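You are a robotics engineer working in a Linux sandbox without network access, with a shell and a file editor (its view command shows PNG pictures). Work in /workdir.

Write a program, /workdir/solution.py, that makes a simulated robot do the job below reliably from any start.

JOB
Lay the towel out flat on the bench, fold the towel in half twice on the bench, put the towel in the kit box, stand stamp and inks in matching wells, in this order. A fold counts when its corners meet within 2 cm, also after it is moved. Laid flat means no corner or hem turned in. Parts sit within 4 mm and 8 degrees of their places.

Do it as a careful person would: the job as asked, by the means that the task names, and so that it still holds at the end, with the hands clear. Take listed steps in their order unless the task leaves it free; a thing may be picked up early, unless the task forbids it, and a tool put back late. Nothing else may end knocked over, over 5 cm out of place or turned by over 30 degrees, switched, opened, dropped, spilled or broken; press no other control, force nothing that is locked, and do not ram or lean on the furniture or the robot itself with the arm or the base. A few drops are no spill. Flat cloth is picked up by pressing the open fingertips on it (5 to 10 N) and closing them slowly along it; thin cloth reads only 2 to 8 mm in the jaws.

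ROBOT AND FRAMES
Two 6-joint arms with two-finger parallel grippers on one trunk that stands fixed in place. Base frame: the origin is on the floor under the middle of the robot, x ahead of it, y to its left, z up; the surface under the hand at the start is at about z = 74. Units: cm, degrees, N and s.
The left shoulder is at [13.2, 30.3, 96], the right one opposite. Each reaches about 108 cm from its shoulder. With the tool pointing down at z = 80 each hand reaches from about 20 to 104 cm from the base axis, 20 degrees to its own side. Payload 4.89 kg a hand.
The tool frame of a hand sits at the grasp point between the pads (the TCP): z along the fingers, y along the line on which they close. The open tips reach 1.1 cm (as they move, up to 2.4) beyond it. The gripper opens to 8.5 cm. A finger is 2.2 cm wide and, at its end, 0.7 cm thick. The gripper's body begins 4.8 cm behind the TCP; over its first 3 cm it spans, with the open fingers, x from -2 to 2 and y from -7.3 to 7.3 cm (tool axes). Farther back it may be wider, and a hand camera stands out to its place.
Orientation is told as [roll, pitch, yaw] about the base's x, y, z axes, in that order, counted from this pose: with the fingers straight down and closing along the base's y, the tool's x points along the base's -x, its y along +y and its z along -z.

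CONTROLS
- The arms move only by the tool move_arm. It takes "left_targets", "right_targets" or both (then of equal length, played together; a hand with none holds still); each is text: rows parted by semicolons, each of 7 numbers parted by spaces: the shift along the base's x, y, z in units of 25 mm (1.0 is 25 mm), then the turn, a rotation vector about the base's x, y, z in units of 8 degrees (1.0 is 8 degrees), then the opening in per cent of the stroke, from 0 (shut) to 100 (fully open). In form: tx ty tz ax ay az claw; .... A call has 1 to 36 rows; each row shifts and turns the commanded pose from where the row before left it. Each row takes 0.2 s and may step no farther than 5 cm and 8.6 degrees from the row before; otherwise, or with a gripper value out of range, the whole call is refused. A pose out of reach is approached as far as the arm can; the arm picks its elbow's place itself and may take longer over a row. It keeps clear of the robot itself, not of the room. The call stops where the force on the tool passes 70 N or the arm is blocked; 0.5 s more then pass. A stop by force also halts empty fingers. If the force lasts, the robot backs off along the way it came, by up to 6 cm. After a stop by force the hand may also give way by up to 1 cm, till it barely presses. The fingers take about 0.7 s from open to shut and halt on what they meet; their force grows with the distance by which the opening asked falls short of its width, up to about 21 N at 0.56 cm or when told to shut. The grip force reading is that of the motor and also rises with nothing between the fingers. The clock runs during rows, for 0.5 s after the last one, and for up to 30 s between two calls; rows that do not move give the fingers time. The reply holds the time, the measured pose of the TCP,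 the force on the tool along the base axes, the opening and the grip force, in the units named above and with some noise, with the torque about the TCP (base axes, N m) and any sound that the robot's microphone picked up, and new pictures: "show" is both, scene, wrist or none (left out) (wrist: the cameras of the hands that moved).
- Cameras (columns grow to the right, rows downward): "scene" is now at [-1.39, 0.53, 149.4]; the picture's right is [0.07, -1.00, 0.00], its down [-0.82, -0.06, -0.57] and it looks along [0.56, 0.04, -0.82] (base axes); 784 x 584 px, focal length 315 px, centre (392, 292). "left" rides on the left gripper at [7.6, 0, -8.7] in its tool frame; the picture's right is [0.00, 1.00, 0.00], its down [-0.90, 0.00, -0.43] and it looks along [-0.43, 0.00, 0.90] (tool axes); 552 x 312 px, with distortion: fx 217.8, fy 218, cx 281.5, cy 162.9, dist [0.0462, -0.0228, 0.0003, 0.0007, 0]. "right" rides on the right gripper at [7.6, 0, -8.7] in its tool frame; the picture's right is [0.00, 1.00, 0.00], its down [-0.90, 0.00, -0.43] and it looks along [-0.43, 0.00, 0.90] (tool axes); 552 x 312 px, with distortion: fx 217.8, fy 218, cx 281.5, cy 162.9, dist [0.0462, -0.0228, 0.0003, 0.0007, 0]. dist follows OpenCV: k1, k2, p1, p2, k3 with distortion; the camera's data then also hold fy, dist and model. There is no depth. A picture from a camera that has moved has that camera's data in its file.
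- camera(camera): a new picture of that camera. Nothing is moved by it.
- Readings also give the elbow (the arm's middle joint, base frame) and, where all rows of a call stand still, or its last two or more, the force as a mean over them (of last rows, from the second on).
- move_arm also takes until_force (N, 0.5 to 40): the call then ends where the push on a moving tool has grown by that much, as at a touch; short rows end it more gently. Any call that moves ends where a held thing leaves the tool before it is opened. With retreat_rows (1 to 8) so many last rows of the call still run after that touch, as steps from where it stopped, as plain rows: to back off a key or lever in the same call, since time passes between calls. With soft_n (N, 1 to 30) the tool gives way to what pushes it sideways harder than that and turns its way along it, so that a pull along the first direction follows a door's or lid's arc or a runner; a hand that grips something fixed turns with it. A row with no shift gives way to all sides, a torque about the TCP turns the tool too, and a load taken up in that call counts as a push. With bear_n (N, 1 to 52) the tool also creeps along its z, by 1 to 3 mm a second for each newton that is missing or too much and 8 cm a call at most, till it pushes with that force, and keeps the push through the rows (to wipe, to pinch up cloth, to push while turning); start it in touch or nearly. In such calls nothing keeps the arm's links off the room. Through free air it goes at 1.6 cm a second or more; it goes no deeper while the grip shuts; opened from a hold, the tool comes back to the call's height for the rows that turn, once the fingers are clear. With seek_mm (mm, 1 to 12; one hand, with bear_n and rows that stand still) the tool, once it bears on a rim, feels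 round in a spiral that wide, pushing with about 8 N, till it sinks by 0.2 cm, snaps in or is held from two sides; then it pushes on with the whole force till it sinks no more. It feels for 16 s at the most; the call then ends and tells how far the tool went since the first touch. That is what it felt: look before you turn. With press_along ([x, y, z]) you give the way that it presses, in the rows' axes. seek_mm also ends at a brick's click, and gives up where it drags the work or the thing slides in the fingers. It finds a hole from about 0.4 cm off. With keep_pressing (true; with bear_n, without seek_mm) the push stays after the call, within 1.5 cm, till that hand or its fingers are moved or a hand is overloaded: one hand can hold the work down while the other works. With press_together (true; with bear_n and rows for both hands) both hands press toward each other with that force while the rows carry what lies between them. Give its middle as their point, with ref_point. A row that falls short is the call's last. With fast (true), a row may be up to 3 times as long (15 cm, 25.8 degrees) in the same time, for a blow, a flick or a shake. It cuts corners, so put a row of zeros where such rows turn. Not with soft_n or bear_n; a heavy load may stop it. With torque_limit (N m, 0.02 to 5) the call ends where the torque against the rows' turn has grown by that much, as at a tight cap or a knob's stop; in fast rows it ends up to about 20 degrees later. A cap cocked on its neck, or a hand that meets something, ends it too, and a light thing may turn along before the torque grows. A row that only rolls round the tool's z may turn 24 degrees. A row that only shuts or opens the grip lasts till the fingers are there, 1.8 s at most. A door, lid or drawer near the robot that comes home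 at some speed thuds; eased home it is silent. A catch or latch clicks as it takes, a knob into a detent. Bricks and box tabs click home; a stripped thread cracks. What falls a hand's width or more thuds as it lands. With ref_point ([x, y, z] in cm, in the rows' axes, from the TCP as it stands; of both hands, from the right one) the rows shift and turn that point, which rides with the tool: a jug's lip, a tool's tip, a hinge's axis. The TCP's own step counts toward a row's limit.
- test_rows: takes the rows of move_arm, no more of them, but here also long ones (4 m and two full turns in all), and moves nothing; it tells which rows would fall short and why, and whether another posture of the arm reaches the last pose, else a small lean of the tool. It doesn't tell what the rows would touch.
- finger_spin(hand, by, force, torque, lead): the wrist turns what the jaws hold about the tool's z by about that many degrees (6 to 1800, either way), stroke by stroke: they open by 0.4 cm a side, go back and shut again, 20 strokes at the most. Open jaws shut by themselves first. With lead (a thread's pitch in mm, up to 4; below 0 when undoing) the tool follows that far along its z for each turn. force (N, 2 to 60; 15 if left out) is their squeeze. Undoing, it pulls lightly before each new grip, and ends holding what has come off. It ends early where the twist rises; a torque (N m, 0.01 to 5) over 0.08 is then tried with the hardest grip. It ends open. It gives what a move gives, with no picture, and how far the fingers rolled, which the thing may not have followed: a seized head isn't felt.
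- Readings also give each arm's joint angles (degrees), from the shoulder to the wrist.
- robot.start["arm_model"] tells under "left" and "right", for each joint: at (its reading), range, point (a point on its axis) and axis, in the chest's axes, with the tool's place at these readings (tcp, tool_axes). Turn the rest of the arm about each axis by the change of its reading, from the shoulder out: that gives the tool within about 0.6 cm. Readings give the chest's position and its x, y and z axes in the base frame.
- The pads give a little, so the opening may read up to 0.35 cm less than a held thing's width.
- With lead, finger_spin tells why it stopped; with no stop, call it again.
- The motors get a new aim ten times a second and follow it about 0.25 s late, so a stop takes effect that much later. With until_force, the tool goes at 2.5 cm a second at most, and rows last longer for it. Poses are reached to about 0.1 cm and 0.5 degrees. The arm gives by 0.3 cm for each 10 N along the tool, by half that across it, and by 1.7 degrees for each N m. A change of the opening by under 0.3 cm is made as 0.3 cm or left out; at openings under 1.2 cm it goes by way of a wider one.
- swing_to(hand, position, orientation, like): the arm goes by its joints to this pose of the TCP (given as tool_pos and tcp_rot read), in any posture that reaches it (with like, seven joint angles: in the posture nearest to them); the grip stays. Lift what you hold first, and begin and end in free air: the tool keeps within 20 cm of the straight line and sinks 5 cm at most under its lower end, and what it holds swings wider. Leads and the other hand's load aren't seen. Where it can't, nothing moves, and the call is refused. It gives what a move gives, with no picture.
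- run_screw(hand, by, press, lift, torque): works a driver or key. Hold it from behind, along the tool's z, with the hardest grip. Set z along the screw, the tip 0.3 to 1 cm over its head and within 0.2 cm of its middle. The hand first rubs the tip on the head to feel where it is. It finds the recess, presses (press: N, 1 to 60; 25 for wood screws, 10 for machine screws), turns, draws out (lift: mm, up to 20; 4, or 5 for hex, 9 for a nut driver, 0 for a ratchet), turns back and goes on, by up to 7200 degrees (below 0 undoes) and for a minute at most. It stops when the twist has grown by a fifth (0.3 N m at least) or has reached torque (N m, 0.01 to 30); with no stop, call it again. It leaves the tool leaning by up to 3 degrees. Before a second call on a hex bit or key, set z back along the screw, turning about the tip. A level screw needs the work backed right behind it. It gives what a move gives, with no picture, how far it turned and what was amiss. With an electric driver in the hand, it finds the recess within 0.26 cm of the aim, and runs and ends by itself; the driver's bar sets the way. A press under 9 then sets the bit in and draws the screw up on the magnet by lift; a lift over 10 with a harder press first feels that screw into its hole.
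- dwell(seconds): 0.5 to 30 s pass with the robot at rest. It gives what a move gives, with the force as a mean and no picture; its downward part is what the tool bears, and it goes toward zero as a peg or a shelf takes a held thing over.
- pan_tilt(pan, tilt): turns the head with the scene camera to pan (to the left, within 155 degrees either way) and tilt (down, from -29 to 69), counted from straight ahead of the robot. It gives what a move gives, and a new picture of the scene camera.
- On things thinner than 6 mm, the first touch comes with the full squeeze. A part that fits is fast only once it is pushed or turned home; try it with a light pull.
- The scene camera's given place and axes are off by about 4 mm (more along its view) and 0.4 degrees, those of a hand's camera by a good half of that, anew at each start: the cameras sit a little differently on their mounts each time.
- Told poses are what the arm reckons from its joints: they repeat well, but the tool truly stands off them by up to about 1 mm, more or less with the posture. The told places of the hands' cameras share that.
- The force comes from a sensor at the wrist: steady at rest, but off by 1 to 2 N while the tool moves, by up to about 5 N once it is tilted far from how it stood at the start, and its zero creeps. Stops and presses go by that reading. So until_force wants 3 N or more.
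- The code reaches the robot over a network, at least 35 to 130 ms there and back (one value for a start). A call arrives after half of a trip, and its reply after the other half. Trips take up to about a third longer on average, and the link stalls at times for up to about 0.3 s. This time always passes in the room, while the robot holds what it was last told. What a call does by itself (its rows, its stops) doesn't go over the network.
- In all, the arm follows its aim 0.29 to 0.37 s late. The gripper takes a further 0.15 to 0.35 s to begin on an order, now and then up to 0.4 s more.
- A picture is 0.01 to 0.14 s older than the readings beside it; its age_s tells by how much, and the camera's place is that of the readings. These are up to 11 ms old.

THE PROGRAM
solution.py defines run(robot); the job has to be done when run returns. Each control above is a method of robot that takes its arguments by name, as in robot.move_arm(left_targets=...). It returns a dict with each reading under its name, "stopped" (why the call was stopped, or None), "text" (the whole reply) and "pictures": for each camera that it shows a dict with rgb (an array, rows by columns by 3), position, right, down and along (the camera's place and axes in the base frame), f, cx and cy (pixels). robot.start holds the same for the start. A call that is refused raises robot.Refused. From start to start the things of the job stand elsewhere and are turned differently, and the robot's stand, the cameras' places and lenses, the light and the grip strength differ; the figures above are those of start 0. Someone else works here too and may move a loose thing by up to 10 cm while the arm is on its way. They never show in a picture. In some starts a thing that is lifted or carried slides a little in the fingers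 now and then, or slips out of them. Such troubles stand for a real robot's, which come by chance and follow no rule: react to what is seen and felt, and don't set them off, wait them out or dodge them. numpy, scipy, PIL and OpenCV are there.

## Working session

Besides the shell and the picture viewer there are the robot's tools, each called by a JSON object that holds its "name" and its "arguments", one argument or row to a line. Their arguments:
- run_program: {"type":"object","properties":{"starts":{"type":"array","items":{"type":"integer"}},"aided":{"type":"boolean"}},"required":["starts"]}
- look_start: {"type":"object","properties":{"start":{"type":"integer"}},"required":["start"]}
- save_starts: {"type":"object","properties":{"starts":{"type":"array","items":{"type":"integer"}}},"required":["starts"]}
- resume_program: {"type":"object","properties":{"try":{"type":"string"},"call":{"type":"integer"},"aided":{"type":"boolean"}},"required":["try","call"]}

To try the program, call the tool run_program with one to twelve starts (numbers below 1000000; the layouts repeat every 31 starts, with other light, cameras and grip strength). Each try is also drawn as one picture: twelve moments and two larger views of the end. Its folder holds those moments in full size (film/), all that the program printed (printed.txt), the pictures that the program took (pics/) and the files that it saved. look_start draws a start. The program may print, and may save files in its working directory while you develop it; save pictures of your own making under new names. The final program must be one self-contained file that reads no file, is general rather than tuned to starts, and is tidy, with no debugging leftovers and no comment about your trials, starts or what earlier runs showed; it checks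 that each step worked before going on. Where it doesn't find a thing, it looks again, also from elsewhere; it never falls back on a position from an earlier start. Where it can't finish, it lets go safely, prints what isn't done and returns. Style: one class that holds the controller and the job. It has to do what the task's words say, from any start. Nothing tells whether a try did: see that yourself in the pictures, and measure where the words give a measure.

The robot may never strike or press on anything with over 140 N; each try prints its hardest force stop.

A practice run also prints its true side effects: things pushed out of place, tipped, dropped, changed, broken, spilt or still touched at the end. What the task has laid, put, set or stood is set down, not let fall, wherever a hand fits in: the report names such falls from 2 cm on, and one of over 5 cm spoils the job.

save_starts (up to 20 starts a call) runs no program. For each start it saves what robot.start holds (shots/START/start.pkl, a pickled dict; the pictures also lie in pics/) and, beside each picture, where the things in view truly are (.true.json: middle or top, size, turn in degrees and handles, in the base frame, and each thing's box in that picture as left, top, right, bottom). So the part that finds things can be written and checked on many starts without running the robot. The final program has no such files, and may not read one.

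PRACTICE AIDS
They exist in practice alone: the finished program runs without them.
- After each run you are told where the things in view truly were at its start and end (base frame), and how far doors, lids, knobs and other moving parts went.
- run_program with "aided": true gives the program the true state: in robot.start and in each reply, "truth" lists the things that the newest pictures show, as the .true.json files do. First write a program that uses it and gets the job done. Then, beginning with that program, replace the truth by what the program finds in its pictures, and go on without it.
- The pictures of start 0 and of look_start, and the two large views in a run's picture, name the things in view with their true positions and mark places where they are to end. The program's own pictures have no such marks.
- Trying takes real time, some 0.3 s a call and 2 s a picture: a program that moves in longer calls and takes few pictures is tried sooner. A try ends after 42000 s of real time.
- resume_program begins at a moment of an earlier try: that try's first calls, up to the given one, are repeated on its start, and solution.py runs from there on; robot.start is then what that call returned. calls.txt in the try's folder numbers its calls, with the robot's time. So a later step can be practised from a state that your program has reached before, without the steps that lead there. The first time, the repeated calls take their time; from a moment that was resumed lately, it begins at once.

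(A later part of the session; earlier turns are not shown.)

```bash
cd /workdir && cat src/00_head.py src/10_arm.py && cat tmp/fake.py && cat dev/harness.py
```

```text
"""Lay a towel flat, fold it twice, put it in the kit box, then seat the stamp and the inks.

Units are cm, degrees and N, in the base frame.  A hand's pose is six numbers: the point where
its shut fingertips meet, its yaw, and its lean (a level vector toward which the fingers point,
as long as the angle by which they leave the vertical).
"""
from itertools import combinations, permutations, product
from types import SimpleNamespace

import cv2
import numpy as np
from scipy import ndimage
from scipy.spatial.transform import Rotation

HANDS = ("left", "right")
SIDE = {"left": 1.0, "right": -1.0}
OTHER = {"left": "right", "right": "left"}
NEAR, FAR = -1, 1               # the towel's two long sides, and the ways toward them

BENCH_Z = 74.0
STROKE = 8.5                    # widest opening of the jaws
TIP = 2.4                       # from the TCP to the shut fingertips
CAMERA_MOUNT = (-7.6, 0.0, 8.7 + TIP)   # a hand's camera, from its fingertips
FINGERTIP_HALVES = (0.9, 0.5)   # of the end face of the shut fingers
WRIST_RANGE = 168.0
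MAX_LEAN = 42.0                 # at the bench; with more, the forearm comes down on things
TRUNK_FRONT = 26.0              # a wrist stays ahead of this
ARM_GAP = 2.5                   # least room between the two arms
ROOM = (15.0, 135.0, -105.0, 115.0)     # x and y bounds of the bench map
WOOD = np.array([1.17, 1.0, 0.815])     # the bench's colour in a balanced picture
WOOD_WARMTH = 0.35

TOWEL_LONG, TOWEL_SHORT = 47.3, 34.4
TOWEL_AREA = TOWEL_LONG * TOWEL_SHORT
TOWEL_DIAGONAL = float(np.hypot(TOWEL_LONG, TOWEL_SHORT))
PAD_LONG, PAD_SHORT = TOWEL_LONG / 2, TOWEL_SHORT / 2      # the towel, folded twice
LAYER = 0.1                     # thickness of the cloth under a fingertip
FIRM = 0.135                    # jaws narrower than this hold cloth by its very edge
DOUBLED = 0.225                 # jaws wider than this hold more than one layer
OUTLINE_STEP = 0.2
RIM = np.array([(a, b) for a in np.linspace(-0.5, 0.5, 11) for b in np.linspace(-0.5, 0.5, 9)
                if 0.5 in (abs(a), abs(b))])        # points round a unit square
BITES = (2.6, 3.0, 3.8, 4.8)    # how much of a corner a pinch takes in, try after try
TRAIL_WIDTHS = (7, 10, 13, 14, 14, 12, 10, 8, 6)    # room beside a trailed towel, tail to head
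FLING = ((-24, 0), (-16, 0), (-8, 0), (0, 0), (0, -2), (-7, -9), (-14, -17), (-17, -20))    # ahead, up
HOVER = 0.12                    # of a smoothing finger above the cloth
GRIP_INSET = 2.2                # of a pinch from the end of a crease
RIDGE_OPENING, RIDGE_FORCE = 4.6, 10
EDGE_BITE, LIP_GRIP = 2.3, 0.75
RUCK_LIFT, RUCK_GRIP = 3.9, 1.3
TAUTNESS = 0.014                # by this share a carried crease is stretched
DRAG = 10.0                     # of the hems over the bench as the towel comes down
BAY_REACH = 11.0                # from the middle of the bay to where the crease is let go
LANDING_STEP = 1.6
# Way still to go, and height: each a share of the hanging length and some cm.  Then the tilt.
LANDING = ((1, DRAG, 1, 2, 0), (1, DRAG - 2, 1, -1, 0), (1, -1.5, 1, -3.2, 10),
           (0.2, 2.5, 0.36, 0, 30), (0, 0, 0, 1.7, 35))
BAY_LANDING = ((1, 9, 1, 2, 0), (1, 0, 1, -0.5, 0), (0.2, 0.5, 0.36, 0, 0), (0, 0, 0, 1.5, 0))

WELL_PITCH, STAMP_PITCH = 5.4, 5.8
WELL_Z = BENCH_Z + 2.3          # top of the insert that holds the wells
RING_RADIUS = 2.47
CAP_RADIUS = 1.8
POT_HEIGHT = 4.9
STAMP_SIDE, BLOCK_HEIGHT, STAMP_HEIGHT = 3.8, 2.7, 6.3
KNOB_RADIUS = 1.28
TRAY_Z = BENCH_Z + 0.5          # floor of the tray, and of the box
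BOX_HALF, BOX_DEPTH = 14.5, 3.1
BAY_HALVES = np.array([13.8, 10.5])     # of the box's compartment for the towel
INKS = ("red", "yellow", "green", "blue")
PART_HEIGHT = {"stamp": STAMP_HEIGHT, **dict.fromkeys(INKS, POT_HEIGHT)}
GRIP_HEIGHT = {"stamp": BLOCK_HEIGHT, **dict.fromkeys(INKS, 2.4)}    # fingertips above a part's foot


class KitJob:
    """Controls the two arms and carries out the job."""

    def __init__(self, robot):
        self.robot = robot
        self.state = dict(robot.start)
        self.opening = {hand: self.state[hand + "_grip_width"] for hand in HANDS}
        self.arms = {hand: self.measure_arm(robot.start["arm_model"][hand]) for hand in HANDS}
        self.mount_error = {"left": np.zeros(3), "right": np.zeros(3), "scene": np.zeros(3)}
        self.wood_seen = {camera: [] for camera in self.mount_error}
        self.bench = None
        self.box = None
        self.parts = {}
        self.done = []
        self.site = None
        self.towel_near = None
        self.misses = []
        self.laid = []

    # ------------------------------------------------------------------ small geometry

    @staticmethod
    def changed(record, **fields):
        return SimpleNamespace(**{**vars(record), **fields})

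    @staticmethod
    def unit(vector):
        vector = np.asarray(vector, float)
        return vector / np.maximum(np.linalg.norm(vector, axis=-1, keepdims=True), 1e-9)

    @staticmethod
    def heading(vector):
        return float(np.degrees(np.arctan2(vector[1], vector[0])))

    @staticmethod
    def toward(degrees):
        return np.array([np.cos(np.radians(degrees)), np.sin(np.radians(degrees))])

    @staticmethod
    def leftward(vector):
        return np.array([-vector[1], vector[0]])

    @staticmethod
    def wrap(degrees, period=360.0):
        return (degrees + period / 2) % period - period / 2

    @staticmethod
    def gap(a, b):
        return float(np.linalg.norm(np.asarray(a)[:2] - np.asarray(b)[:2]))

    @staticmethod
    def at(point, z, yaw, lean=(0.0, 0.0)):
        return np.array([point[0], point[1], z, yaw, lean[0], lean[1]], float)

    @staticmethod
    def shifted(pose, by=(0.0, 0.0), z=None):
        pose = np.array(pose, float)
        pose[:2] += by
        if z is not None:
            pose[2] = z
        return pose

    @staticmethod
    def raised(pose, by):
        return pose + [0, 0, by, 0, 0, 0]

    def arc(self, first, last, profile):
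        """Poses between two others, each given by its share of the way and its height."""
        return [self.shifted(first + share * (last - first), z=BENCH_Z + height)
                for share, height in profile]

    # ------------------------------------------------------------------ arm model

    def measure_arm(self, model):
        """Link lengths and offsets of one arm, from the robot's own description."""
        points = np.array(model["point"]) + self.state["chest position"]
        normal = np.array(model["axis"][1])
        base, shoulder, _, elbow, wrist, _, flange = points

        def in_plane(vector):
            return np.linalg.norm(vector - normal * (vector @ normal))

        tcp = np.array(model["tcp"]) + self.state["chest position"]
        knuckle = (flange - wrist) @ model["axis"][5]
        return SimpleNamespace(
            base=base, upper=in_plane(elbow - shoulder), fore=in_plane(wrist - elbow),
            offset=(points[5] - base) @ normal, knuckle=abs(knuckle),
            hand=abs((tcp - wrist) @ model["axis"][6]) + TIP)

    @staticmethod
    def turn_of(pose):
        lean = Rotation.from_rotvec([pose[5], -pose[4], 0.0], degrees=True)
        return lean * Rotation.from_euler("z", pose[3], degrees=True)

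    def fingers_of(self, pose):
        angle = np.radians(np.hypot(pose[4], pose[5]))
        return np.append(np.sin(angle) * self.unit(pose[4:6]), -np.cos(angle))

    def pose_of(self, tip, turn):
        fingers = turn.apply([0.0, 0.0, -1.0])
        lean = np.degrees(np.arccos(np.clip(-fingers[2], -1, 1))) * self.unit(fingers[:2])
        pose = self.at(tip, tip[2], 0.0, lean)
        pose[3] = (self.turn_of(pose).inv() * turn).as_rotvec(degrees=True)[2]
        return pose

    def pose(self, hand):
        """The hand's present pose, with its yaw counted the way that the wrist can turn."""
        turn = Rotation.from_euler("xyz", self.state[hand + "_tcp_rot"], degrees=True)
        tip = self.state[hand + "_tool_pos"] + turn.apply([0.0, 0.0, -TIP])
        return self.unwound(hand, self.pose_of(tip, turn))

    def unwound(self, hand, pose):
        joints = self.posture(hand, pose)
        about = joints.bearing + joints.twist
        return self.at(pose, pose[2], about + self.wrap(pose[3] - about), pose[4:6])

    def posture(self, hand, pose):
        """Where the arm's joints are for a pose, and how much reach it has to spare."""
        arm = self.arms[hand]
        fingers = self.fingers_of(pose)
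        knuckle = pose[:3] - arm.hand * fingers
        out = (knuckle - arm.base)[:2]
        skew = np.arcsin(np.clip(arm.offset / np.linalg.norm(out), -1, 1))
        bearing = self.heading(out) - np.degrees(skew)
        ahead = np.append(self.toward(bearing), 0.0)
        normal = np.append(self.toward(bearing + 90), 0.0)
        forward = self.unit(np.cross(fingers, normal))
        corner = knuckle - arm.knuckle * forward
        wrist = corner - arm.offset * normal
        span = np.linalg.norm(wrist - arm.base)
        cosine = (arm.upper ** 2 + span ** 2 - arm.fore ** 2) / (2 * arm.upper * span)
        rise = np.arctan2(wrist[2] - arm.base[2], (wrist - arm.base) @ ahead)
        rise += np.arccos(np.clip(cosine, -1, 1))
        elbow = arm.base + arm.upper * (np.cos(rise) * ahead + [0.0, 0.0, np.sin(rise)])
        return SimpleNamespace(bearing=bearing, spare=arm.upper + arm.fore - span, elbow=elbow,
                               wrist=wrist, corner=corner, knuckle=knuckle,
                               inboard=arm.offset * normal,
                               cramped=span < 25 or (wrist - arm.base) @ ahead < 15,
                               twist=-self.heading(self.turn_of(pose).inv().apply(forward)))

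    def reachable(self, hand, pose):
        return self.posture(hand, pose).spare >= 0.7

    def comfortable(self, hand, pose, spare=1.2):
        """Whether the arm takes a pose with room to spare, in its joints and from the wall."""
        joints = self.posture(hand, pose)
        return (joints.spare >= spare and abs(joints.twist) < WRIST_RANGE and not joints.cramped
                and not self.overhang(hand, pose))

    def overhang(self, hand, pose):
        """By how much a hand is too near the bench's far edge, where a wall may stand."""
        if self.bench is None or pose[:2] @ self.bench.back < self.bench.depth - 35:
            return 0.0
        joints = self.posture(hand, pose)
        bulges = pose[:3] + self.turn_of(pose).apply([CAMERA_MOUNT, (0, 3, 8), (0, -3, 8)])
        bulges = np.vstack([bulges, joints.knuckle, joints.corner])
        return max((bulges[:, :2] @ self.bench.back).max() + 6.0 - self.bench.depth, 0.0)

    def allowed(self, hand, pose):
        """The nearest pose that is within reach and clear of the wall."""
        pose = self.leaned(hand, pose)
        excess = self.overhang(hand, pose)
        return self.shifted(pose, -excess * self.bench.back) if excess else pose

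    def leaned(self, hand, pose, way=None):
        """The pose, leaning just as far as the arm needs (outward unless told), else drawn in."""
        if self.reachable(hand, pose):
            return pose
        outward = self.unit(pose[:2] - self.arms[hand].base[:2])
        way = outward if way is None else way
        along, most = pose[4:6] @ way, np.clip(MAX_LEAN + pose[2] - BENCH_Z - 2, MAX_LEAN, 76)
        room = max(np.sqrt(max(along ** 2 + most ** 2 - pose[4:6] @ pose[4:6], 0)) - along, 0)

        def eased(amount):
            inward, lean = -max(amount - room, 0) * outward, min(amount, room) * way
            return pose + [*inward, 0, 0, *lean]

        low, high = 0.0, room + 30
        for _ in range(9):
            middle = (low + high) / 2
            low, high = (low, middle) if self.reachable(hand, eased(middle)) else (middle, high)
        return eased(high)

    def body(self, hand, pose, opening):
        """Spheres (x, y, z, radius) that cover the arm and its hand."""
        joints, base = self.posture(hand, pose), self.arms[hand].base
        turn = self.turn_of(pose)
        camera_side, closing, back = turn.apply([[-1, 0, 0], [0, 1, 0], [0, 0, 1]])
        tip, inboard = pose[:3], joints.inboard
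        limbs = [(base + inboard, joints.elbow + inboard, 7.5),
                 (joints.elbow + inboard, joints.elbow, 7.5),
                 (joints.elbow, joints.wrist, 5.0),
                 (joints.wrist - 0.1 * inboard, joints.corner, 5.0),
                 (1.2 * joints.corner - 0.2 * joints.knuckle, joints.knuckle, 4.7),
                 (joints.knuckle + 2 * back, tip + 11 * back, 4.7),
                 (tip + 11.5 * back - 2.5 * camera_side, tip + 12 * back + 8 * camera_side, 3.0)]
        for sign in (-1, 1):
            root = tip + 8 * back + sign * (2.5 + 0.3 * opening) * closing
            limbs.append((tip + back + sign * opening / 2 * closing, root, 2.2))
        spheres = []
        for start, end, radius in limbs:
            count = int(np.linalg.norm(end - start) / (0.6 * radius)) + 2
            spheres += [[*centre, radius] for centre in np.linspace(start, end, count)]
        return np.array(spheres)

    def headroom(self, pose, opening):
        """How far a hand, apart from its fingertips, stays above the bench and what is on it."""
        half = opening / 2
        stations = [(1.1, half + 1.3, 3.0), (2.0, half + 3.0, 5.0), (2.0, 6.4 + 0.22 * half, 8.5),
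                    (4.3, 2.5, 11.0)]
        outline = ndimage.zoom(stations, (2.5, 1), order=1)
        points = [(a * x, b * y, z) for x, y, z in outline for a in (-1, 1) for b in (-1, 1)]
        points += [(x, y, z) for x, z in ((-5.5, 10.0), (-9.8, 11.0)) for y in (-2.4, 2.4)]
        points = pose[:3] + self.turn_of(pose).apply(points)
        return float((points[:, 2] - self.ground(points, 1.0)).min())

    def ground(self, points, radius):
        """The height of what lies under these points, or this near to them."""
        return np.select([self.depth_in_bay(points) > radius, self.depth_in_box(points) > -radius,
                          self.clearance(points) < radius, self.on_bench(points) > -radius],
                         [TRAY_Z, TRAY_Z + BOX_DEPTH, TRAY_Z + STAMP_HEIGHT, BENCH_Z])

    def manageable(self, hand, pose, before=None):
        """Whether the arm takes a pose clear of everything, without unwinding its wrist on the way."""
        joints = self.posture(hand, pose)
        if joints.spare < 0.9 or before is not None and abs(joints.twist - self.posture(hand, before).twist) > 180:
            return False
        bulges = np.array([joints.knuckle, joints.corner, joints.wrist])
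        return (joints.knuckle[0] > TRUNK_FRONT and self.comfortable(hand, pose, 0.9)
                and (pose[2] > BENCH_Z + 15 or self.headroom(pose, 2.0) > 0.7
                     and (bulges[:, 2] - self.ground(bulges, 8.0)).min() > 9))

    def room_between(self, poses, opening=4.0):
        """The clear distance between the two arms at these poses."""
        return self.apart(*(self.body(hand, poses[hand], opening) for hand in HANDS))
< truncated lines 310-351 >
...self.unwound(hand, self.allowed(hand, pose)) for pose in waypoints]
            legs = [np.linspace(a, b, 13)[1:] for a, b in zip(stops, stops[1:])]
            routes[hand] = np.array(stops[:1] + [self.allowed(hand, p) for p in np.vstack(legs)])
        effort = 1e-6
        for hand, route in routes.items():
            rows = self.rows_along(hand, route)
            effort = np.maximum(effort, np.linalg.norm(rows[:, :3], axis=1) * 2.5 / step)
            effort = np.maximum(effort, np.linalg.norm(rows[:, 3:6], axis=1))
        clock = np.concatenate([[0.0], np.cumsum(effort)])
        ticks = np.linspace(0.0, clock[-1], int(np.ceil(clock[-1])) + 1)
        ticks = np.pad(ticks, ease - 1, mode="edge")
        window = np.ones(ease) / ease
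        return {hand: np.column_stack([np.convolve(np.interp(ticks, clock, column), window, "valid")
                                       for column in route.T]) for hand, route in routes.items()}

    def move(self, paths, step=4.5, ease=2, opening=None, **options):
        """Lead each hand through its waypoints.  True if nothing stopped it and it got there."""
        if opening is not None:
            self.opening.update({hand: opening for hand in paths})
        routes = self.timed(paths, step, ease)
        for first in range(0, len(next(iter(routes.values()))) - 1, 35):
            rows = {}
            for hand, route in routes.items():
                part = route[first + 1:first + 36]
                part = part + np.outer(np.linspace(1, 0, len(part) + 1)[1:],
                                       self.pose(hand) - route[first])
                rows[hand] = self.rows_along(hand, np.vstack([self.pose(hand), part, part[-1]]))
            try:
                if self.send(rows, **options)["stopped"]:
                    return False
            except self.robot.Refused:
                return False
        return all(np.linalg.norm(self.pose(hand)[:3] - route[-1, :3]) < 1.5
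                   for hand, route in routes.items())

    def play(self, paths, counts, **options):
        """Lead each hand through its waypoints in one call, with so many rows to each."""
        clock, rows = np.cumsum([0, *counts]), {}
        for hand, path in paths.items():
            columns = [np.interp(range(clock[-1] + 1), clock, column)
                       for column in np.vstack([self.pose(hand), path]).T]
            rows[hand] = self.rows_along(hand, np.column_stack(columns))
        return self.send(rows, **options)

    def go(self, paths, **options):
        """A move that has to arrive."""
        if not self.move(paths, **options):
            raise RuntimeError(self.state["stopped"] or "a hand did not get to its place")

    def set_jaws(self, hands, opening):
        self.opening.update({hand: opening for hand in hands})
        self.send({hand: [[0, 0, 0, 0, 0, 0, 100 * opening / STROKE]] for hand in hands})

    def width(self, hand):
        return self.state[hand + "_grip_width"]

    def risen(self, hand, z):
        """The hand's pose, upright and at least this high."""
        pose = self.pose(hand)
        return self.at(pose, max(pose[2], z), pose[3])

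    def travel(self, goals, over=BENCH_Z + 12, **options):
        """Take empty hands to their goals, high enough to pass over all that is on the bench."""
        def paths():
            return {hand: [self.risen(hand, over), self.shifted(goal, z=max(goal[2], over)), goal]
                    for hand, goal in goals.items()}

        if len(goals) == 1:
            self.make_way(*paths().popitem())
        if not self.move(paths(), **options):
            if self.state["stopped"]:
                raise RuntimeError(self.state["stopped"])
            self.park(*(hand for hand in HANDS if hand not in self.holding()))
            self.go(paths(), **options)

    def make_way(self, hand, waypoints):
        """Park the idle arm if it stands in the way of the working one."""
        idle, stops = OTHER[hand], [self.pose(hand), *waypoints]
        poses = np.vstack([np.linspace(a, b, 5) for a, b in zip(stops, stops[1:])])
        room = min(self.room_between({hand: self.leaned(hand, pose), idle: self.pose(idle)}, STROKE)
                   for pose in poses)
        if room < 6 and idle not in self.holding():
            self.park(idle)

    def parked(self, hand):
        aside = 14.0 if hand == "left" else 4.0
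        return self.at(self.arms[hand].base[:2] + [42.0, aside], BENCH_Z + 26, 0.0)

    def park(self, *hands):
        self.go({hand: [self.risen(hand, BENCH_Z + 14), self.parked(hand)] for hand in hands})

# smoke test of the motion code with a kinematic stand-in for the robot
import sys; sys.path.insert(0,'dev')
from off import *
def shp(j,c,u,L,W):
    v=j.leftward(u); K=[c+a*L/2*u+b*W/2*v for a,b in((1,1),(-1,1),(-1,-1),(1,-1))]
    o=j.evened(np.vstack([np.linspace(K[i],K[(i+1)%4],200)[:-1] for i in range(4)])); g=j.grid_around(c,40,1,74)
    return SimpleNamespace(outline=o,centre=c,area=L*W,cut=np.zeros(len(o),bool),pictures=[],grid=g,weave=np.ones((80,80),complex))
def fake(s):
    j=job(s); j.T=0; j.slack=2; j.low=99; j.W=0.19; j.least={2:.2,4:.25}; j.bites2=(3.4,); j.bites4=(4.,)
    def call(control,**k):
        n=0; R={h:np.array([r.split() for r in k[h+'_targets'].split(';')],float) for h in HANDS if h+'_targets' in k}
        for h,r in R.items():
            assert len(r)<=36 and np.linalg.norm(r[:,:3],axis=1).max()<=(6 if 'fast' in k else 2) and np.linalg.norm(r[:,3:6],axis=1).max()<=8.6/8,(len(r),r); n=len(r)
        for i in range(n):
            for h,r in R.items():
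                j.state[h+'_tool_pos']=j.state[h+'_tool_pos']+2.5*r[i,:3]*(0.7 if 'until_force' in k else 1)
                j.state[h+'_tcp_rot']=(Rotation.from_rotvec(8*r[i,3:6],degrees=True)*Rotation.from_euler('xyz',j.state[h+'_tcp_rot'],degrees=True)).as_euler('xyz',degrees=True)
                j.state[h+'_grip_width']=max(r[i,6]*.085,j.W if 'bear_n' in k and r[0,6]>0 or j.width(h)==j.W else 0)
            rb=j.room_between({h:j.pose(h) for h in HANDS})
            if rb<min(j.low-3,0.5): import traceback; print([f.name for f in traceback.extract_stack()][-7:-2],round(rb,1),j.pose("left"),j.pose("right"))
            j.low=min(j.low,rb)
        j.T+=n*.2+.5; j.state['stopped']=None; return {'stopped':None}
    j.call=call; j.picture=lambda c:None; j.find_box=lambda:None
    j.silhouette=lambda *a:j.shape
    j.towel_near=j.site.centre; j.park(*HANDS)
    return j
if __name__=='__main__':
  import time
  I=lambda v:str(np.round(v).astype(int).tolist()).replace(' ','')
  for s in map(int,sys.argv[1:]):
    j=fake(s); j.shape=shp(j,j.on_site(0,0),j.site.left,47.3,34.4); o=[]
    j.W=.6; j.holding=lambda:[h for h in HANDS if j.opening[h]==0]; pl=j.plan_lift
    def plan(c,b):
        t=time.time(); p=pl(c,b); H=p.holds
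        o.append('\n   %s>%s c%.1f %ds '%(I([*c.middle,c.heading]),I([*p.berth.end,p.berth.heading]),p.cost,time.time()-t)+' '.join(I([H[0][h].turn])+I([x[h].lean for x in H])+I([x[h].tilt/10 for x in H]) for h in HANDS)); return p
    j.plan_lift=plan; t=time.time()
    try:
        h=j.halve(j.shape,j.site.angle,2); j.shape=shp(j,j.towel_near,j.toward(h+90),47.3,17.2)
        h=j.halve(j.inspect(47.3,17.2,2),h+90,4); j.shape=shp(j,j.towel_near,j.toward(h),23.6,17.2); j.box_towel(h,2)
    except RuntimeError as e: o.append(str(e)[4:40]*('hangs' not in str(e)))
    print(s,I(j.site.centre),round(j.T),round(time.time()-t),round(j.low,1),*o,flush=True)

import builtins, pickle, time, sys, traceback
np.set_printoptions(precision=1, suppress=True, linewidth=200)
def log(*a):
    with open('log.txt','a') as f: builtins.print(*a,file=f)
def r1(v): return np.round(np.asarray(v,float),1).tolist()
class Dev(KitJob):
    def __init__(self, robot):
        super().__init__(robot); self.n=0; self.truth={}; self.t0=time.time(); self.note(robot.start,'start')
    def note(self,r,control):
        for t in r.get('truth') or []: self.truth[t['name']+('_top' if 'top' in t else '')]=t
        with open('states.pkl','ab') as f: pickle.dump((self.n,control,{k:v for k,v in self.state.items() if k not in('pictures','truth')},dict(self.truth),dict(self.mount_error)),f)
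    limit=1000
    def call(self, control, **kw):
        if self.state['time']-self.robot.start['time']>self.limit: raise TimeoutError('late')
        names=[f.name for f in traceback.extract_stack()[:-1] if f.name not in('call','send','move','go','run','<module>','<dictcomp>','<listcomp>','picture','wrapper') and hasattr(self,f.name)]
        try: r=super().call(control,**kw)
        except self.robot.Refused as e:
            log('REFUSED',control,'/'.join(names),str(e)[:200]); raise
        self.n+=1; self.note(r,control); s=self.state
        hands=[h for h in HANDS if h+'_targets' in kw]
        log(f"{self.n} t{s['time']:.0f} r{time.time()-self.t0:.0f}",'/'.join(names[-3:]),kw.get('camera',''),*[f"{h[0]}{r1(self.pose(h))} F{r1(s[h+'_force'])} w{s[h+'_grip_width']}".replace(', ',',') for h in hands],(r.get('stopped') or '')[:90] if hands else '')
        if 'seek_mm' in kw: log('   ',[l for l in r['text'].split('\n') if 'touch' in l or 'felt' in l or 'drag' in l])
        if getattr(self,'watch',None) and hands: t=self.truth[self.watch]; log('      ',t['centre'],t['yaw'],t['tilt'],self.truth['kit box']['centre'],self.truth['kit box']['yaw'],np.round(self.pose('right'),2).tolist(),s['right_torque'])
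        return r
    def tw(self,tag=''):
        t=self.truth.get('towel')
        if t: log('   TOWEL',tag,str(t['own_corners']).replace(', ',','),t['lies_open'],t['top_z'])
    def keep(self,name,obj):
        pickle.dump(obj,open(name+'.pkl','wb'))
def guarded(f):
    def run(robot):
        j=Dev(robot)
        try: f(j)
        except Exception: log(traceback.format_exc()); print('EXC',traceback.format_exc().split(chr(10))[-2][-90:])
    return run
def traced(name):
    f=getattr(KitJob,name)
    def wrapper(self,*a,**k):
        self.keep('ctx%03d'%self.n,{x:v for x,v in vars(self).items() if x in('bench','box','parts','site','towel_near','mount_error','done','laid','wood_seen')}) if name in('find_towel',) else None
        n0=self.n
        try: r=f(self,*a,**k)
        except RuntimeError as e: log('>>',name,'FAILED at',self.n,str(e)[:90]); raise
        if name in('find_towel','scan'):
            b=self.box_round(r); t=self.truth.get('towel',{})
            if b and t and r.area>1400:
                K=np.array(t['own_corners']); W=self.unit(np.roll(b.corners,-1,0)-b.corners); o=[]
                for i,c in enumerate(b.corners):
                    k=K[np.linalg.norm(K[:,:2]-c,axis=1).argmin()]; o.append(r1([(k[:2]-c)@W[i],-(k[:2]-c)@W[i-1],k[2]-74.1,b.missing[i]]))
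                log('>> CORN',name,self.n,str(o).replace(' ',''))
            log('>> SEEN',self.n,'area',round(r.area/16.27),'true',t.get('lies_open'),*([b.sides,b.missing,round(b.stray,1)] if b else []),'Z',*([np.array(t['own_corners'])[:,2]-74.1,np.linalg.norm(np.diff(np.array(t['own_corners']+t['own_corners'][:1])[:,:2],axis=0),axis=1)] if t else []))
            self.draw(r,f'v{self.n:03d}')
        elif name=='pinch':
            K=np.array(self.truth['towel']['own_corners']) if 'towel' in self.truth else np.zeros((1,3)); out=[]
            for h,g in a[0].items():
                d=K-self.pose(h)[:3]; i=np.linalg.norm(d,axis=1).argmin()
                out+=[h[0],'w',self.width(h),'c%d'%i,np.array([d[i,:2]@g.out,d[i,:2]@self.leftward(g.out),d[i,2]]),'lean',round(np.hypot(*g.pose[4:6])),'sl',round(getattr(g,'slant',0)),'sw',round(self.wrap(self.heading(g.out)-self.heading(getattr(g,'tip',g).out)))]
            log('>> pinch',self.n,*out)
        elif name in('release','put_down'): self.tw()
        if name=='iron_at': log('>> SCOOP',n0,self.n,*[f"{h[0]} {r1(f.flaw.point)} {round(self.heading(f.out))} {f.flaw.size:.1f}".replace(', ',',') for h,f in a[0].items()],'passes',None)
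        if name=='spread': log('>> spread',self.n,'side',a[0]['left'].tip.hem.side,'way',a[0]['left'].tip.hem.way)
        if name=='tauten': log('>> span',round(r,1))
        if name in('trail','put_down','slide'): log('>>',name,'done',self.n)
        return r
    setattr(Dev,name,wrapper)
for name in('find_towel','pinch','release','spread','draw_out','trail','put_down','slide','iron_at','scan','tauten'): traced(name)
def _sil(self,pictures,*a):
    self.last=pictures; return KitJob.silhouette(self,pictures,*a)
def _draw(self,shape,name):
    g=self.grid_around(shape.centre,36,0.2,74.25); W=0; I=0
    for p in self.last:
        rgb,v=self.sample(p,g.points); ray=g.points-p.position; w=(v*(ray[...,2]**2/(ray**2).sum(2))**16)[...,None]; W=W+w; I=I+w*rgb
    im=np.clip(I/(W+1e-30),0,255).astype(np.uint8)[::-1,::-1,::-1].copy()
    px=lambda p:tuple(int(round(v)) for v in (len(im)-1-(np.asarray(p)[:2]-g.origin)/g.cell)[::-1])
    for p,c in zip(shape.outline[::4],shape.cut[::4]): cv2.circle(im,px(p),0,(0,0,255) if c else (0,255,0))
    for t in self.tips_of(shape):
        if t.angle<140: cv2.putText(im,str(round(t.angle)),px(t.point+3*t.out+[-1,2]),0,.35,(0,0,160))
    for i,c in enumerate(self.truth.get('towel',{}).get('own_corners',[])): cv2.circle(im,px(c),3,(255,0,255))
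    cv2.putText(im,name,(3,12),0,.45,(0,0,0)); cv2.imwrite(name+'.png',im)
Dev.silhouette=_sil; Dev.draw=_draw
def resumed(f):
    """for resume_program: finds the earlier try by its start state and restores the job's memory"""
    def run(robot):
        import zlib,base64
        saved=pickle.loads(zlib.decompress(base64.b64decode(SAVED)))
        key=min(saved,key=lambda k:abs(saved[k][0]['time']-robot.start['time'])*0.05+np.linalg.norm(np.subtract(saved[k][0]['left_tool_pos'],robot.start['left_tool_pos']))+np.linalg.norm(np.subtract(saved[k][0]['right_tool_pos'],robot.start['right_tool_pos'])))
        st,ctx=saved[key]
        robot.start.setdefault('arm_model',st['arm_model'])
        for k,v in st.items(): robot.start.setdefault(k,v)
        j=Dev(robot); vars(j).update(ctx); j.key=key; log('>> resumed',key)
        j.bench.grid=j.grid(ROOM,0.5,BENCH_Z); j.bench.inside=np.minimum(np.float32(j.bench.inside),j.bench.grid.points[...,0]-20); j.bench.clear=np.float32(j.bench.clear)
        for h in HANDS:
            if j.width(h)<1: j.opening[h]=0.0
        try: f(j)
        except Exception: log(traceback.format_exc()); print('EXC',traceback.format_exc().split(chr(10))[-2][-90:])
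    return run
def gaps(j,tag):
    if 'towel' not in j.truth: return
    K=np.array(j.truth['towel']['own_corners']); d=lambda a,b:round(float(np.linalg.norm(K[a]-K[b])),1)
    A=np.array([[*j.site.ahead,0],[*j.site.left,0],[0,0,1]]); low=K[:,2].argmin()
    log('>> GAP',tag,j.n,'03/12',d(0,3),d(1,2),*(['01/23',d(0,1),d(2,3),'02/13',d(0,2),d(1,3),str(r1((K-[*K[low,:2],74.1])@A.T)).replace(' ','')] if d(0,1)<25 else [r1(A@(K[0]-K[3])),r1(A@(K[1]-K[2]))]),'top',round(j.truth['towel']['top_z']-74,1))
```

```bash
cd /workdir && cat > dev/x.py <<'EOF'
PICS=False
@guarded
def run(j):
    j.survey(); log('>> @site',j.site.centre,j.site.angle)
    j.phase=''; shape=j.lay_flat(); log('>> FLAT',j.n,'%d'%j.state['time'])
    try: folds(j,shape)
    except RuntimeError as e:
        log('>> ERR',j.n,str(e)[:100]); j.phase=''; j.put_down()
class Late(Exception): pass
_ft=Dev.find_towel
def _limited(self,*a):
    if self.state['time']>(760 if self.phase else 560): raise Late()
    return _ft(self,*a)
Dev.find_towel=_limited
Dev.limit=800
Dev.smooth_out=lambda j,s,t:KitJob.smooth_out(j,s,t if j.state['time']<300 else 2.4)
EOF
dev/build.sh dev/harness.py dev/gaps.py dev/x.py && (timeout 560 python3 tmp/fake.py 0 1 2 3 4 5 6 7 8 9 11 > tmp/f1.txt 2>&1 & timeout 560 python3 tmp/fake.py 12 15 16 17 18 22 25 26 29 30 > tmp/f2.txt 2>&1; wait; cat tmp/f1.txt tmp/f2.txt | cut -c1-150)
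```

```text
0 [82,1] 57 4 1.9 
   [82,1,0]>[70,2,-180] c0.9 0s [-90][0,0,0,0,0,0,0,0][0,0,-1,-1,0,-1,-2,-3] [-90][0,0,0,0,0,0,0,0][0,0,-1,-1,-1,-1,-2,-3] 
   [77,2,-90]>[52,-20,-165] c2.3 0s [-90][-7,2,-7,-7,-7,-7,-7,-7,-7,-7,-7,-7][0,-1,-1,-1,-1,0,0,0,0,-1,-2,-3] [90][14,14,14,14,14,14,14,14,14,14,14,14
1 [69,19] 59 5 2.5 
   [69,19,0]>[50,20,-180] c0.5 0s [-90][0,0,0,0,0,0,0,0][0,0,0,0,0,-1,-2,-1] [-90][0,0,0,0,0,0,0,0][0,0,0,0,0,-1,-2,-3] 
   [56,20,-90]>[56,2,-105] c1.2 1s [90][7,7,7,7,7,7,7,7,7][0,0,0,0,0,0,1,2,2] [-90][-7,-7,-7,-7,-7,-7,-7,-7,-7][0,0,2,3,3,2,1,2,3] nd has not got hold
2 [82,1] 60 6 2.1 
   [82,1,0]>[69,0,-180] c0.8 0s [-90][0,0,0,0,0,0,0,0][0,0,-1,-1,0,-1,-2,-3] [-90][0,0,0,0,0,0,0,0][0,0,-1,-1,0,-1,-2,-3] 
   [75,0,-90]>[82,0,60] c2.6 2s [90][14,14,14,14,14,14,14,14,14,14][0,-1,0,0,0,0,0,-1,-2,-3] [-90][-7,2,-7,-7,-7,-7,-7,-7,-7,-7][0,1,0,0,0,0,0,-1,0,1]
3 [66,29] 53 5 2.6 
   [66,29,0]>[48,30,-180] c0.8 0s [-90][0,0,0,0,0,0,0,0][0,0,0,0,0,-1,-2,-1] [-90][0,0,0,0,0,0,0,0][0,0,0,0,0,-1,-2,-3] 
   [54,30,-90]>[69,12,-60] c1.8 1s [90][-21,-21,-21,-21,-21,-21,-21,-21,-21][0,0,0,0,0,0,1,2,3] [90][7,7,7,7,7,7,7,7,7][0,0,0,0,0,0,1,2,3] nd has not 
4 [69,34] 53 4 2.6 
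   [69,34,0]>[51,33,-180] c1.6 0s [-90][0,0,0,0,0,0,0,0][0,0,0,0,0,-1,-2,-2] [-90][0,0,0,0,0,0,0,0][0,0,0,0,0,-1,-2,-3] 
   [57,33,-90]>[54,26,-195] c2.5 0s [90][-21,-21,-21,-21,-21,-21,-21,-21,-21,-21,-21][0,0,0,0,0,0,0,0,-1,-2,-3] [90][7,7,7,7,7,7,7,7,7,7,7][0,0,0,0,0,
5 [79,15] 55 4 2.6 
   [79,15,0]>[63,15,-180] c0.9 0s [-90][0,0,0,0,0,0,0,0][0,0,0,0,0,-1,-2,-3] [-90][0,0,0,0,0,0,0,0][0,0,-1,-1,0,-1,-2,-3] 
   [69,15,-90]>[70,-6,-90] c2.5 0s [90][-21,-21,-21,-21,-21,-21,-21,-12][0,0,0,0,0,1,-1,0] [90][7,7,7,7,7,7,7,7][0,0,0,0,0,1,2,3] nd has not got hold 
6 [70,25] 54 5 2.6 
   [70,25,0]>[52,24,-180] c0.5 0s [-90][0,0,0,0,0,0,0,0][0,0,0,0,0,-1,-2,-2] [-90][0,0,0,0,0,0,0,0][0,0,0,0,0,-1,-2,-3] 
   [59,24,-90]>[75,8,-60] c1.9 1s [90][-21,-21,-21,-21,-21,-21,-21,-21,-21][0,0,0,0,0,0,1,2,1] [90][7,7,7,7,7,7,7,7,7][0,0,0,0,0,0,1,2,3] nd has not g
7 [66,24] 54 6 2.6 
   [66,24,0]>[48,24,-180] c0.6 0s [-90][0,0,0,0,0,0,0,0][0,0,0,0,0,-1,-2,-1] [-90][0,0,0,0,0,0,0,0][0,0,0,0,0,-1,-2,-3] 
   [54,24,-90]>[66,9,-60] c1.6 2s [90][-21,-21,-21,-21,-21,-21,-21,-21,-21][0,0,0,0,0,0,1,2,3] [90][7,7,7,7,7,7,7,7,7][0,0,0,0,0,0,1,2,3] nd has not g
8 [72,21] 59 4 3.2 
   [72,21,-15]>[48,27,-195] c0.4 0s [-90][0,0,0,0,0,0,0,0][0,0,0,0,0,-1,-2,-2] [-90][0,0,0,0,0,0,0,0][0,0,0,0,0,-1,-2,-3] 
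   [54,25,-105]>[42,8,-105] c0.6 0s [90][0,0,0,0,0,0,0,0][0,0,0,0,0,1,2,2] [-90][-7,-7,-7,-7,-7,-7,-7,-7][0,1,2,2,1,1,3,3] nd has not got hold of the 
9 [74,20] 60 4 3.9 
   [74,20,0]>[58,20,-180] c0.9 0s [-90][0,0,0,0,0,0,0,0][0,0,0,0,0,-1,-2,-3] [-90][0,0,0,0,0,0,0,0][0,0,0,0,0,-1,-2,-3] 
   [65,20,-90]>[64,-2,-90] c2.2 0s [90][21,21,21,21,21,21,21,21][0,0,0,0,0,1,2,2] [-90][0,0,0,0,0,0,0,0][0,1,3,3,3,2,3,3] nd has not got hold of the t
11 [77,5] 54 4 2.3 
   [77,5,0]>[63,6,-180] c0.5 0s [-90][0,0,0,0,0,0,0,0][0,0,0,0,0,-1,-2,-3] [-90][0,0,0,0,0,0,0,0][0,0,0,0,0,-1,-2,-3] 
   [69,6,-90]>[50,30,-210] c1.3 0s [-90][-14,-14,-14,-14,-14,-14,-14,-14,-14,-14][0,0,0,0,0,0,0,-1,-2,-3] [90][7,7,7,7,7,7,7,7,7,7][0,0,0,0,0,0,0,-1,-
12 [76,25] 62 5 2.6 
   [76,25,0]>[66,0,-180] c0.6 0s [-90][0,0,0,0,0,0,0,0,0,0][0,0,0,0,0,0,0,-1,-2,-3] [-90][0,0,0,0,0,0,0,0,0,0][0,0,0,0,0,0,0,-1,-2,-3] 
   [72,0,-90]>[78,-4,60] c1.8 1s [90][7,7,7,7,7,7,7,7,7,7][0,-1,0,0,0,0,0,-1,-2,-3] [-90][-14,-5,-14,-14,-14,-14,-14,-14,-14,-14][0,1,0,0,0,0,0,-1,-1,
15 [79,25] 54 4 2.6 
   [79,25,0]>[62,22,-180] c1.5 0s [-90][0,0,0,0,0,0,0,0][0,0,0,0,0,-1,-2,-3] [-90][0,0,0,0,0,0,0,0][0,0,-1,-1,0,-1,-2,-3] 
   [68,23,-90]>[68,2,-90] c2.5 0s [90][-21,-21,-21,-21,-21,-21,-21,-21][0,0,0,0,0,1,2,1] [90][7,7,7,7,7,7,7,7][0,0,1,1,1,1,2,2] nd has not got hold of
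16 [87,7] 59 4 1.8 
   [87,7,0]>[72,4,-180] c1.7 0s [-90][0,0,0,0,0,0,0,0][0,0,-1,-1,-1,-1,-2,-3] [-90][0,0,0,0,0,0,0,0][0,0,-2,-2,-1,-1,-2,-3] 
   [78,4,-90]>[46,-12,-180] c3.3 0s [90][21,21,21,21,21,21,21,21,21,21,21,12][0,0,0,0,0,0,0,0,0,1,2,2] [-90][0,0,0,0,0,0,0,0,0,0,0,0][0,2,1,0,0,0,0,0,
17 [86,29] 54 4 2.6 
   [86,29,-10]>[64,26,-175] c5.6 0s [-90][0,0,0,0,0,0,0,0][0,0,0,0,0,-1,-2,-3] [-90][0,0,0,0,0,0,0,0][0,-1,-3,-3,-2,-1,-2,-3] 
   [71,26,-85]>[81,8,-70] c5.4 1s [90][-21,-21,-21,-21,-21,-21,-21,-21][0,0,0,0,0,1,-1,-2] [90][7,7,7,7,7,7,7,7][0,0,3,3,2,1,2,2] nd has not got hold 
18 [87,4] 60 7 2.5 
   [87,4,0]>[74,0,-180] c2.2 0s [-90][0,0,0,0,0,0,0,0][0,0,-2,-2,-1,-1,-2,-3] [-90][0,0,0,0,0,0,0,0][0,0,-2,-2,-1,-1,-2,-3] 
   [80,0,-90]>[81,4,75] c5.1 3s [-90][28,28,28,28,28,28,28,28,37][0,0,0,0,0,0,-1,-3,-3] [-90][0,0,0,0,0,0,0,0,0][0,2,1,0,0,0,-1,0,1] nd has not got ho
22 [90,0] 54 6 3.7 
   [90,0,0]>[75,2,-180] c2.9 0s [-90][0,0,0,0,0,0,0,0][0,0,-2,-2,-1,-1,-2,-2] [-90][0,0,0,0,0,0,0,0][0,0,-2,-2,-2,-1,-2,-3] 
   [81,2,-90]>[45,-24,-180] c4.9 2s [-90][0,9,0,0,0,0,0,0,0,0,0,0][0,-1,-2,-1,-1,-1,-2,-2,-1,-1,-2,-3] [90][28,28,28,28,28,28,28,28,28,28,28,28][0,1,0
25 [65,10] 55 5 5.0 
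   [65,10,0]>[50,10,-180] c0.6 0s [-90][0,0,0,0,0,0,0,0][0,0,0,0,0,-1,-2,-1] [-90][0,0,0,0,0,0,0,0][0,0,0,0,0,-1,-2,-3] 
   [56,11,-90]>[72,-3,-60] c1.4 1s [-90][-14,-14,-14,-14,-14,-14,-14,-14,-14][0,0,0,0,0,0,1,2,1] [90][14,14,14,14,14,14,14,14,14][0,0,0,0,0,0,1,2,3] n
26 [77,25] 60 5 4.0 
   [77,25,-15]>[45,30,-180] c0.8 0s [-90][0,0,0,0,0,0,0,0][0,0,0,0,0,-1,-2,0] [-90][0,0,0,0,0,0,0,0][0,0,0,0,0,-1,-2,-3] 
   [51,30,-90]>[44,9,-105] c1.0 1s [90][7,7,7,7,7,7,7,7][0,0,0,0,0,1,2,3] [-90][-7,-7,-7,-7,-7,-7,-7,-7][0,1,2,2,2,1,2,3] nd has not got hold of the t
29 [71,-6] 60 4 2.6 
   [71,-6,0]>[54,-4,-180] c0.5 0s [-90][0,0,0,0,0,0,0,0][0,0,0,0,0,-1,-2,-3] [-90][0,0,0,0,0,0,0,0][0,0,0,0,0,-1,-2,-3] 
   [60,-4,-90]>[70,8,75] c1.2 0s [90][7,7,7,7,7,7,7,7,7][0,0,0,0,0,0,-1,-2,-3] [-90][-14,-14,-14,-14,-14,-14,-14,-14,-14][0,0,0,0,0,0,-1,-1,0] nd has 
Traceback (most recent call last):
  File "/workdir/tmp/fake.py", line 31, in <module>
    j=fake(s); j.shape=shp(j,j.on_site(0,0),j.site.left,47.3,34.4); o=[]
  File "/workdir/tmp/fake.py", line 9, in fake
    j=job(s); j.T=0; j.slack=2; j.low=99; j.W=0.19; j.least={2:.2,4:.25}; j.bites2=(3.4,); j.bites4=(4.,)
  File "/workdir/dev/off.py", line 8, in job
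    j=KitJob(SimpleNamespace(start=st)); b=np.array(LAY[s])+[.3,0]
                                                    ~~~^^^
KeyError: 30
```

```bash
cd /workdir && python3 - <<'EOF'
s=open('tmp/fake.py').read()
s=s.replace("max(r[i,6]*.085,j.W if 'bear_n' in k and r[0,6]>0 or j.width(h)==j.W else 0)","max(r[i,6]*.085,.45)")
s=s.replace("""o.append('\\n   %s>%s c%.1f %ds '%(I([*c.middle,c.heading]),I([*p.berth.end,p.berth.heading]),p.cost,time.time()-t)+' '.join(I([H[0][h].turn])+I([x[h].lean for x in H])+I([x[h].tilt/10 for x in H]) for h in HANDS)); return p""","""o.append('| >%s c%.1f %ds '%(I([*p.berth.end,p.berth.heading]),p.cost,time.time()-t)+I([H[0][h].lean for h in HANDS])+I([H[-1][h].tilt for h in HANDS])); return p""")
open('tmp/fake.py','w').write(s)
EOF
(timeout 560 python3 tmp/fake.py 0 1 2 3 4 5 6 7 8 9 11 > tmp/f1.txt 2>&1 & timeout 560 python3 tmp/fake.py 12 15 16 17 18 22 25 26 29 > tmp/f2.txt 2>&1; wait; cat tmp/f1.txt tmp/f2.txt | cut -c1-220)
```

```text
0 [82,1] 105 5 1.9 | >[70,2,-180] c0.9 0s [0,0][-30,-30] | >[52,-20,-165] c2.3 0s [-7,14][-30,-30] | >[33,24,-180] c0.2 0s [0,-7][-20,0] 
1 [69,19] 105 6 2.5 | >[50,20,-180] c0.5 0s [0,0][-10,-30] | >[56,2,-105] c1.2 1s [7,-7][20,30] | >[48,-21,-180] c0.7 0s [7,-7][0,0] 
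2 [82,1] 114 7 2.1 | >[69,0,-180] c0.8 0s [0,0][-30,-30] | >[82,0,60] c2.6 2s [14,-7][-30,10] | >[33,19,-180] c0.9 0s [-14,0][20,0] 
3 [66,29] 100 6 2.6 | >[48,30,-180] c0.8 0s [0,0][-10,-30] | >[69,12,-60] c1.8 1s [-21,7][30,30] | >[48,-11,180] c0.5 0s [-7,7][0,0] 
4 [69,34] 104 5 2.6 | >[51,33,-180] c1.6 0s [0,0][-20,-30] | >[54,26,-195] c2.5 0s [-21,7][-30,-30] | >[53,-6,-180] c0.2 0s [0,-7][0,0] 
5 [79,15] 103 6 2.6 | >[63,15,-180] c0.9 0s [0,0][-30,-30] | >[70,-6,-90] c2.5 0s [-21,7][0,30] | >[85,-26,0] c1.4 1s [-14,7][-20,0] 
6 [70,25] 100 6 2.6 | >[52,24,-180] c0.5 0s [0,0][-20,-30] | >[75,8,-60] c1.9 1s [-21,7][10,30] | >[53,-16,-180] c0.6 0s [-7,7][0,0] 
7 [66,24] 101 7 2.6 | >[48,24,-180] c0.6 0s [0,0][-10,-30] | >[66,9,-60] c1.6 2s [-21,7][30,30] | >[43,-16,-180] c0.5 0s [-7,7][0,0] 
8 [72,21] 105 5 2.8 | >[48,27,-195] c0.4 0s [0,0][-20,-30] | >[42,8,-105] c0.6 0s [0,-7][20,30] | >[33,-16,-180] c0.5 0s [7,0][0,-10] 
9 [74,20] 111 6 3.2 | >[58,20,-180] c0.9 0s [0,0][-30,-30] | >[64,-2,-90] c2.2 0s [21,0][20,30] | >[80,-21,0] c1.2 1s [-14,7][0,0] 
11 [77,5] 99 5 2.3 | >[63,6,-180] c0.5 0s [0,0][-30,-30] | >[50,30,-210] c1.3 0s [-14,7][-30,-30] | >[28,-1,-180] c0.2 0s [0,-7][0,0] 
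12 [76,25] 117 6 2.6 | >[66,0,-180] c0.6 0s [0,0][-30,-30] | >[78,-4,60] c1.8 1s [7,-14][-30,0] | >[28,19,-180] c0.7 0s [-7,7][30,0] 
15 [79,25] 103 5 2.6 | >[62,22,-180] c1.5 0s [0,0][-30,-30] | >[68,2,-90] c2.5 0s [-21,7][10,20] | >[85,-16,0] c1.2 1s [-14,7][0,0] 
16 [87,7] 107 5 1.8 | >[72,4,-180] c1.7 0s [0,0][-30,-30] | >[46,-12,-180] c3.3 0s [21,0][20,20] | >[38,29,-180] c0.2 0s [0,-7][-10,0] 
17 [86,29] 103 5 2.6 | >[64,26,-175] c5.6 0s [0,0][-30,-30] | >[81,8,-70] c5.4 1s [-21,7][-20,20] | >[90,-11,0] c1.1 0s [-7,14][-10,0] 
18 [87,4] 119 8 2.5 | >[74,0,-180] c2.2 0s [0,0][-30,-30] | >[81,4,75] c5.1 3s [28,0][-30,10] | >[38,24,-180] c2.8 0s [-28,-7][10,0] 
22 [90,0] 103 7 3.2 | >[75,2,-180] c2.9 0s [0,0][-20,-30] | >[45,-24,-180] c4.9 2s [0,28][-30,0] | >[43,19,180] c0.1 0s [0,-7][0,0] 
25 [65,10] 105 6 2.7 | >[50,10,-180] c0.6 0s [0,0][-10,-30] | >[72,-3,-60] c1.4 1s [-14,14][10,30] | >[70,-31,0] c0.4 0s [0,7][-10,0] 
26 [77,25] 106 7 2.5 | >[45,30,-180] c0.8 0s [0,0][0,-30] | >[44,9,-105] c1.0 1s [7,-7][30,30] | >[38,-11,180] c0.5 0s [0,-7][0,0] 
29 [71,-6] 84 7 2.6 | >[54,-4,-180] c0.5 0s [0,0][-30,-30] | >[70,8,75] c1.2 0s [7,-14][-30,0] two hands can't carry the towel from
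```

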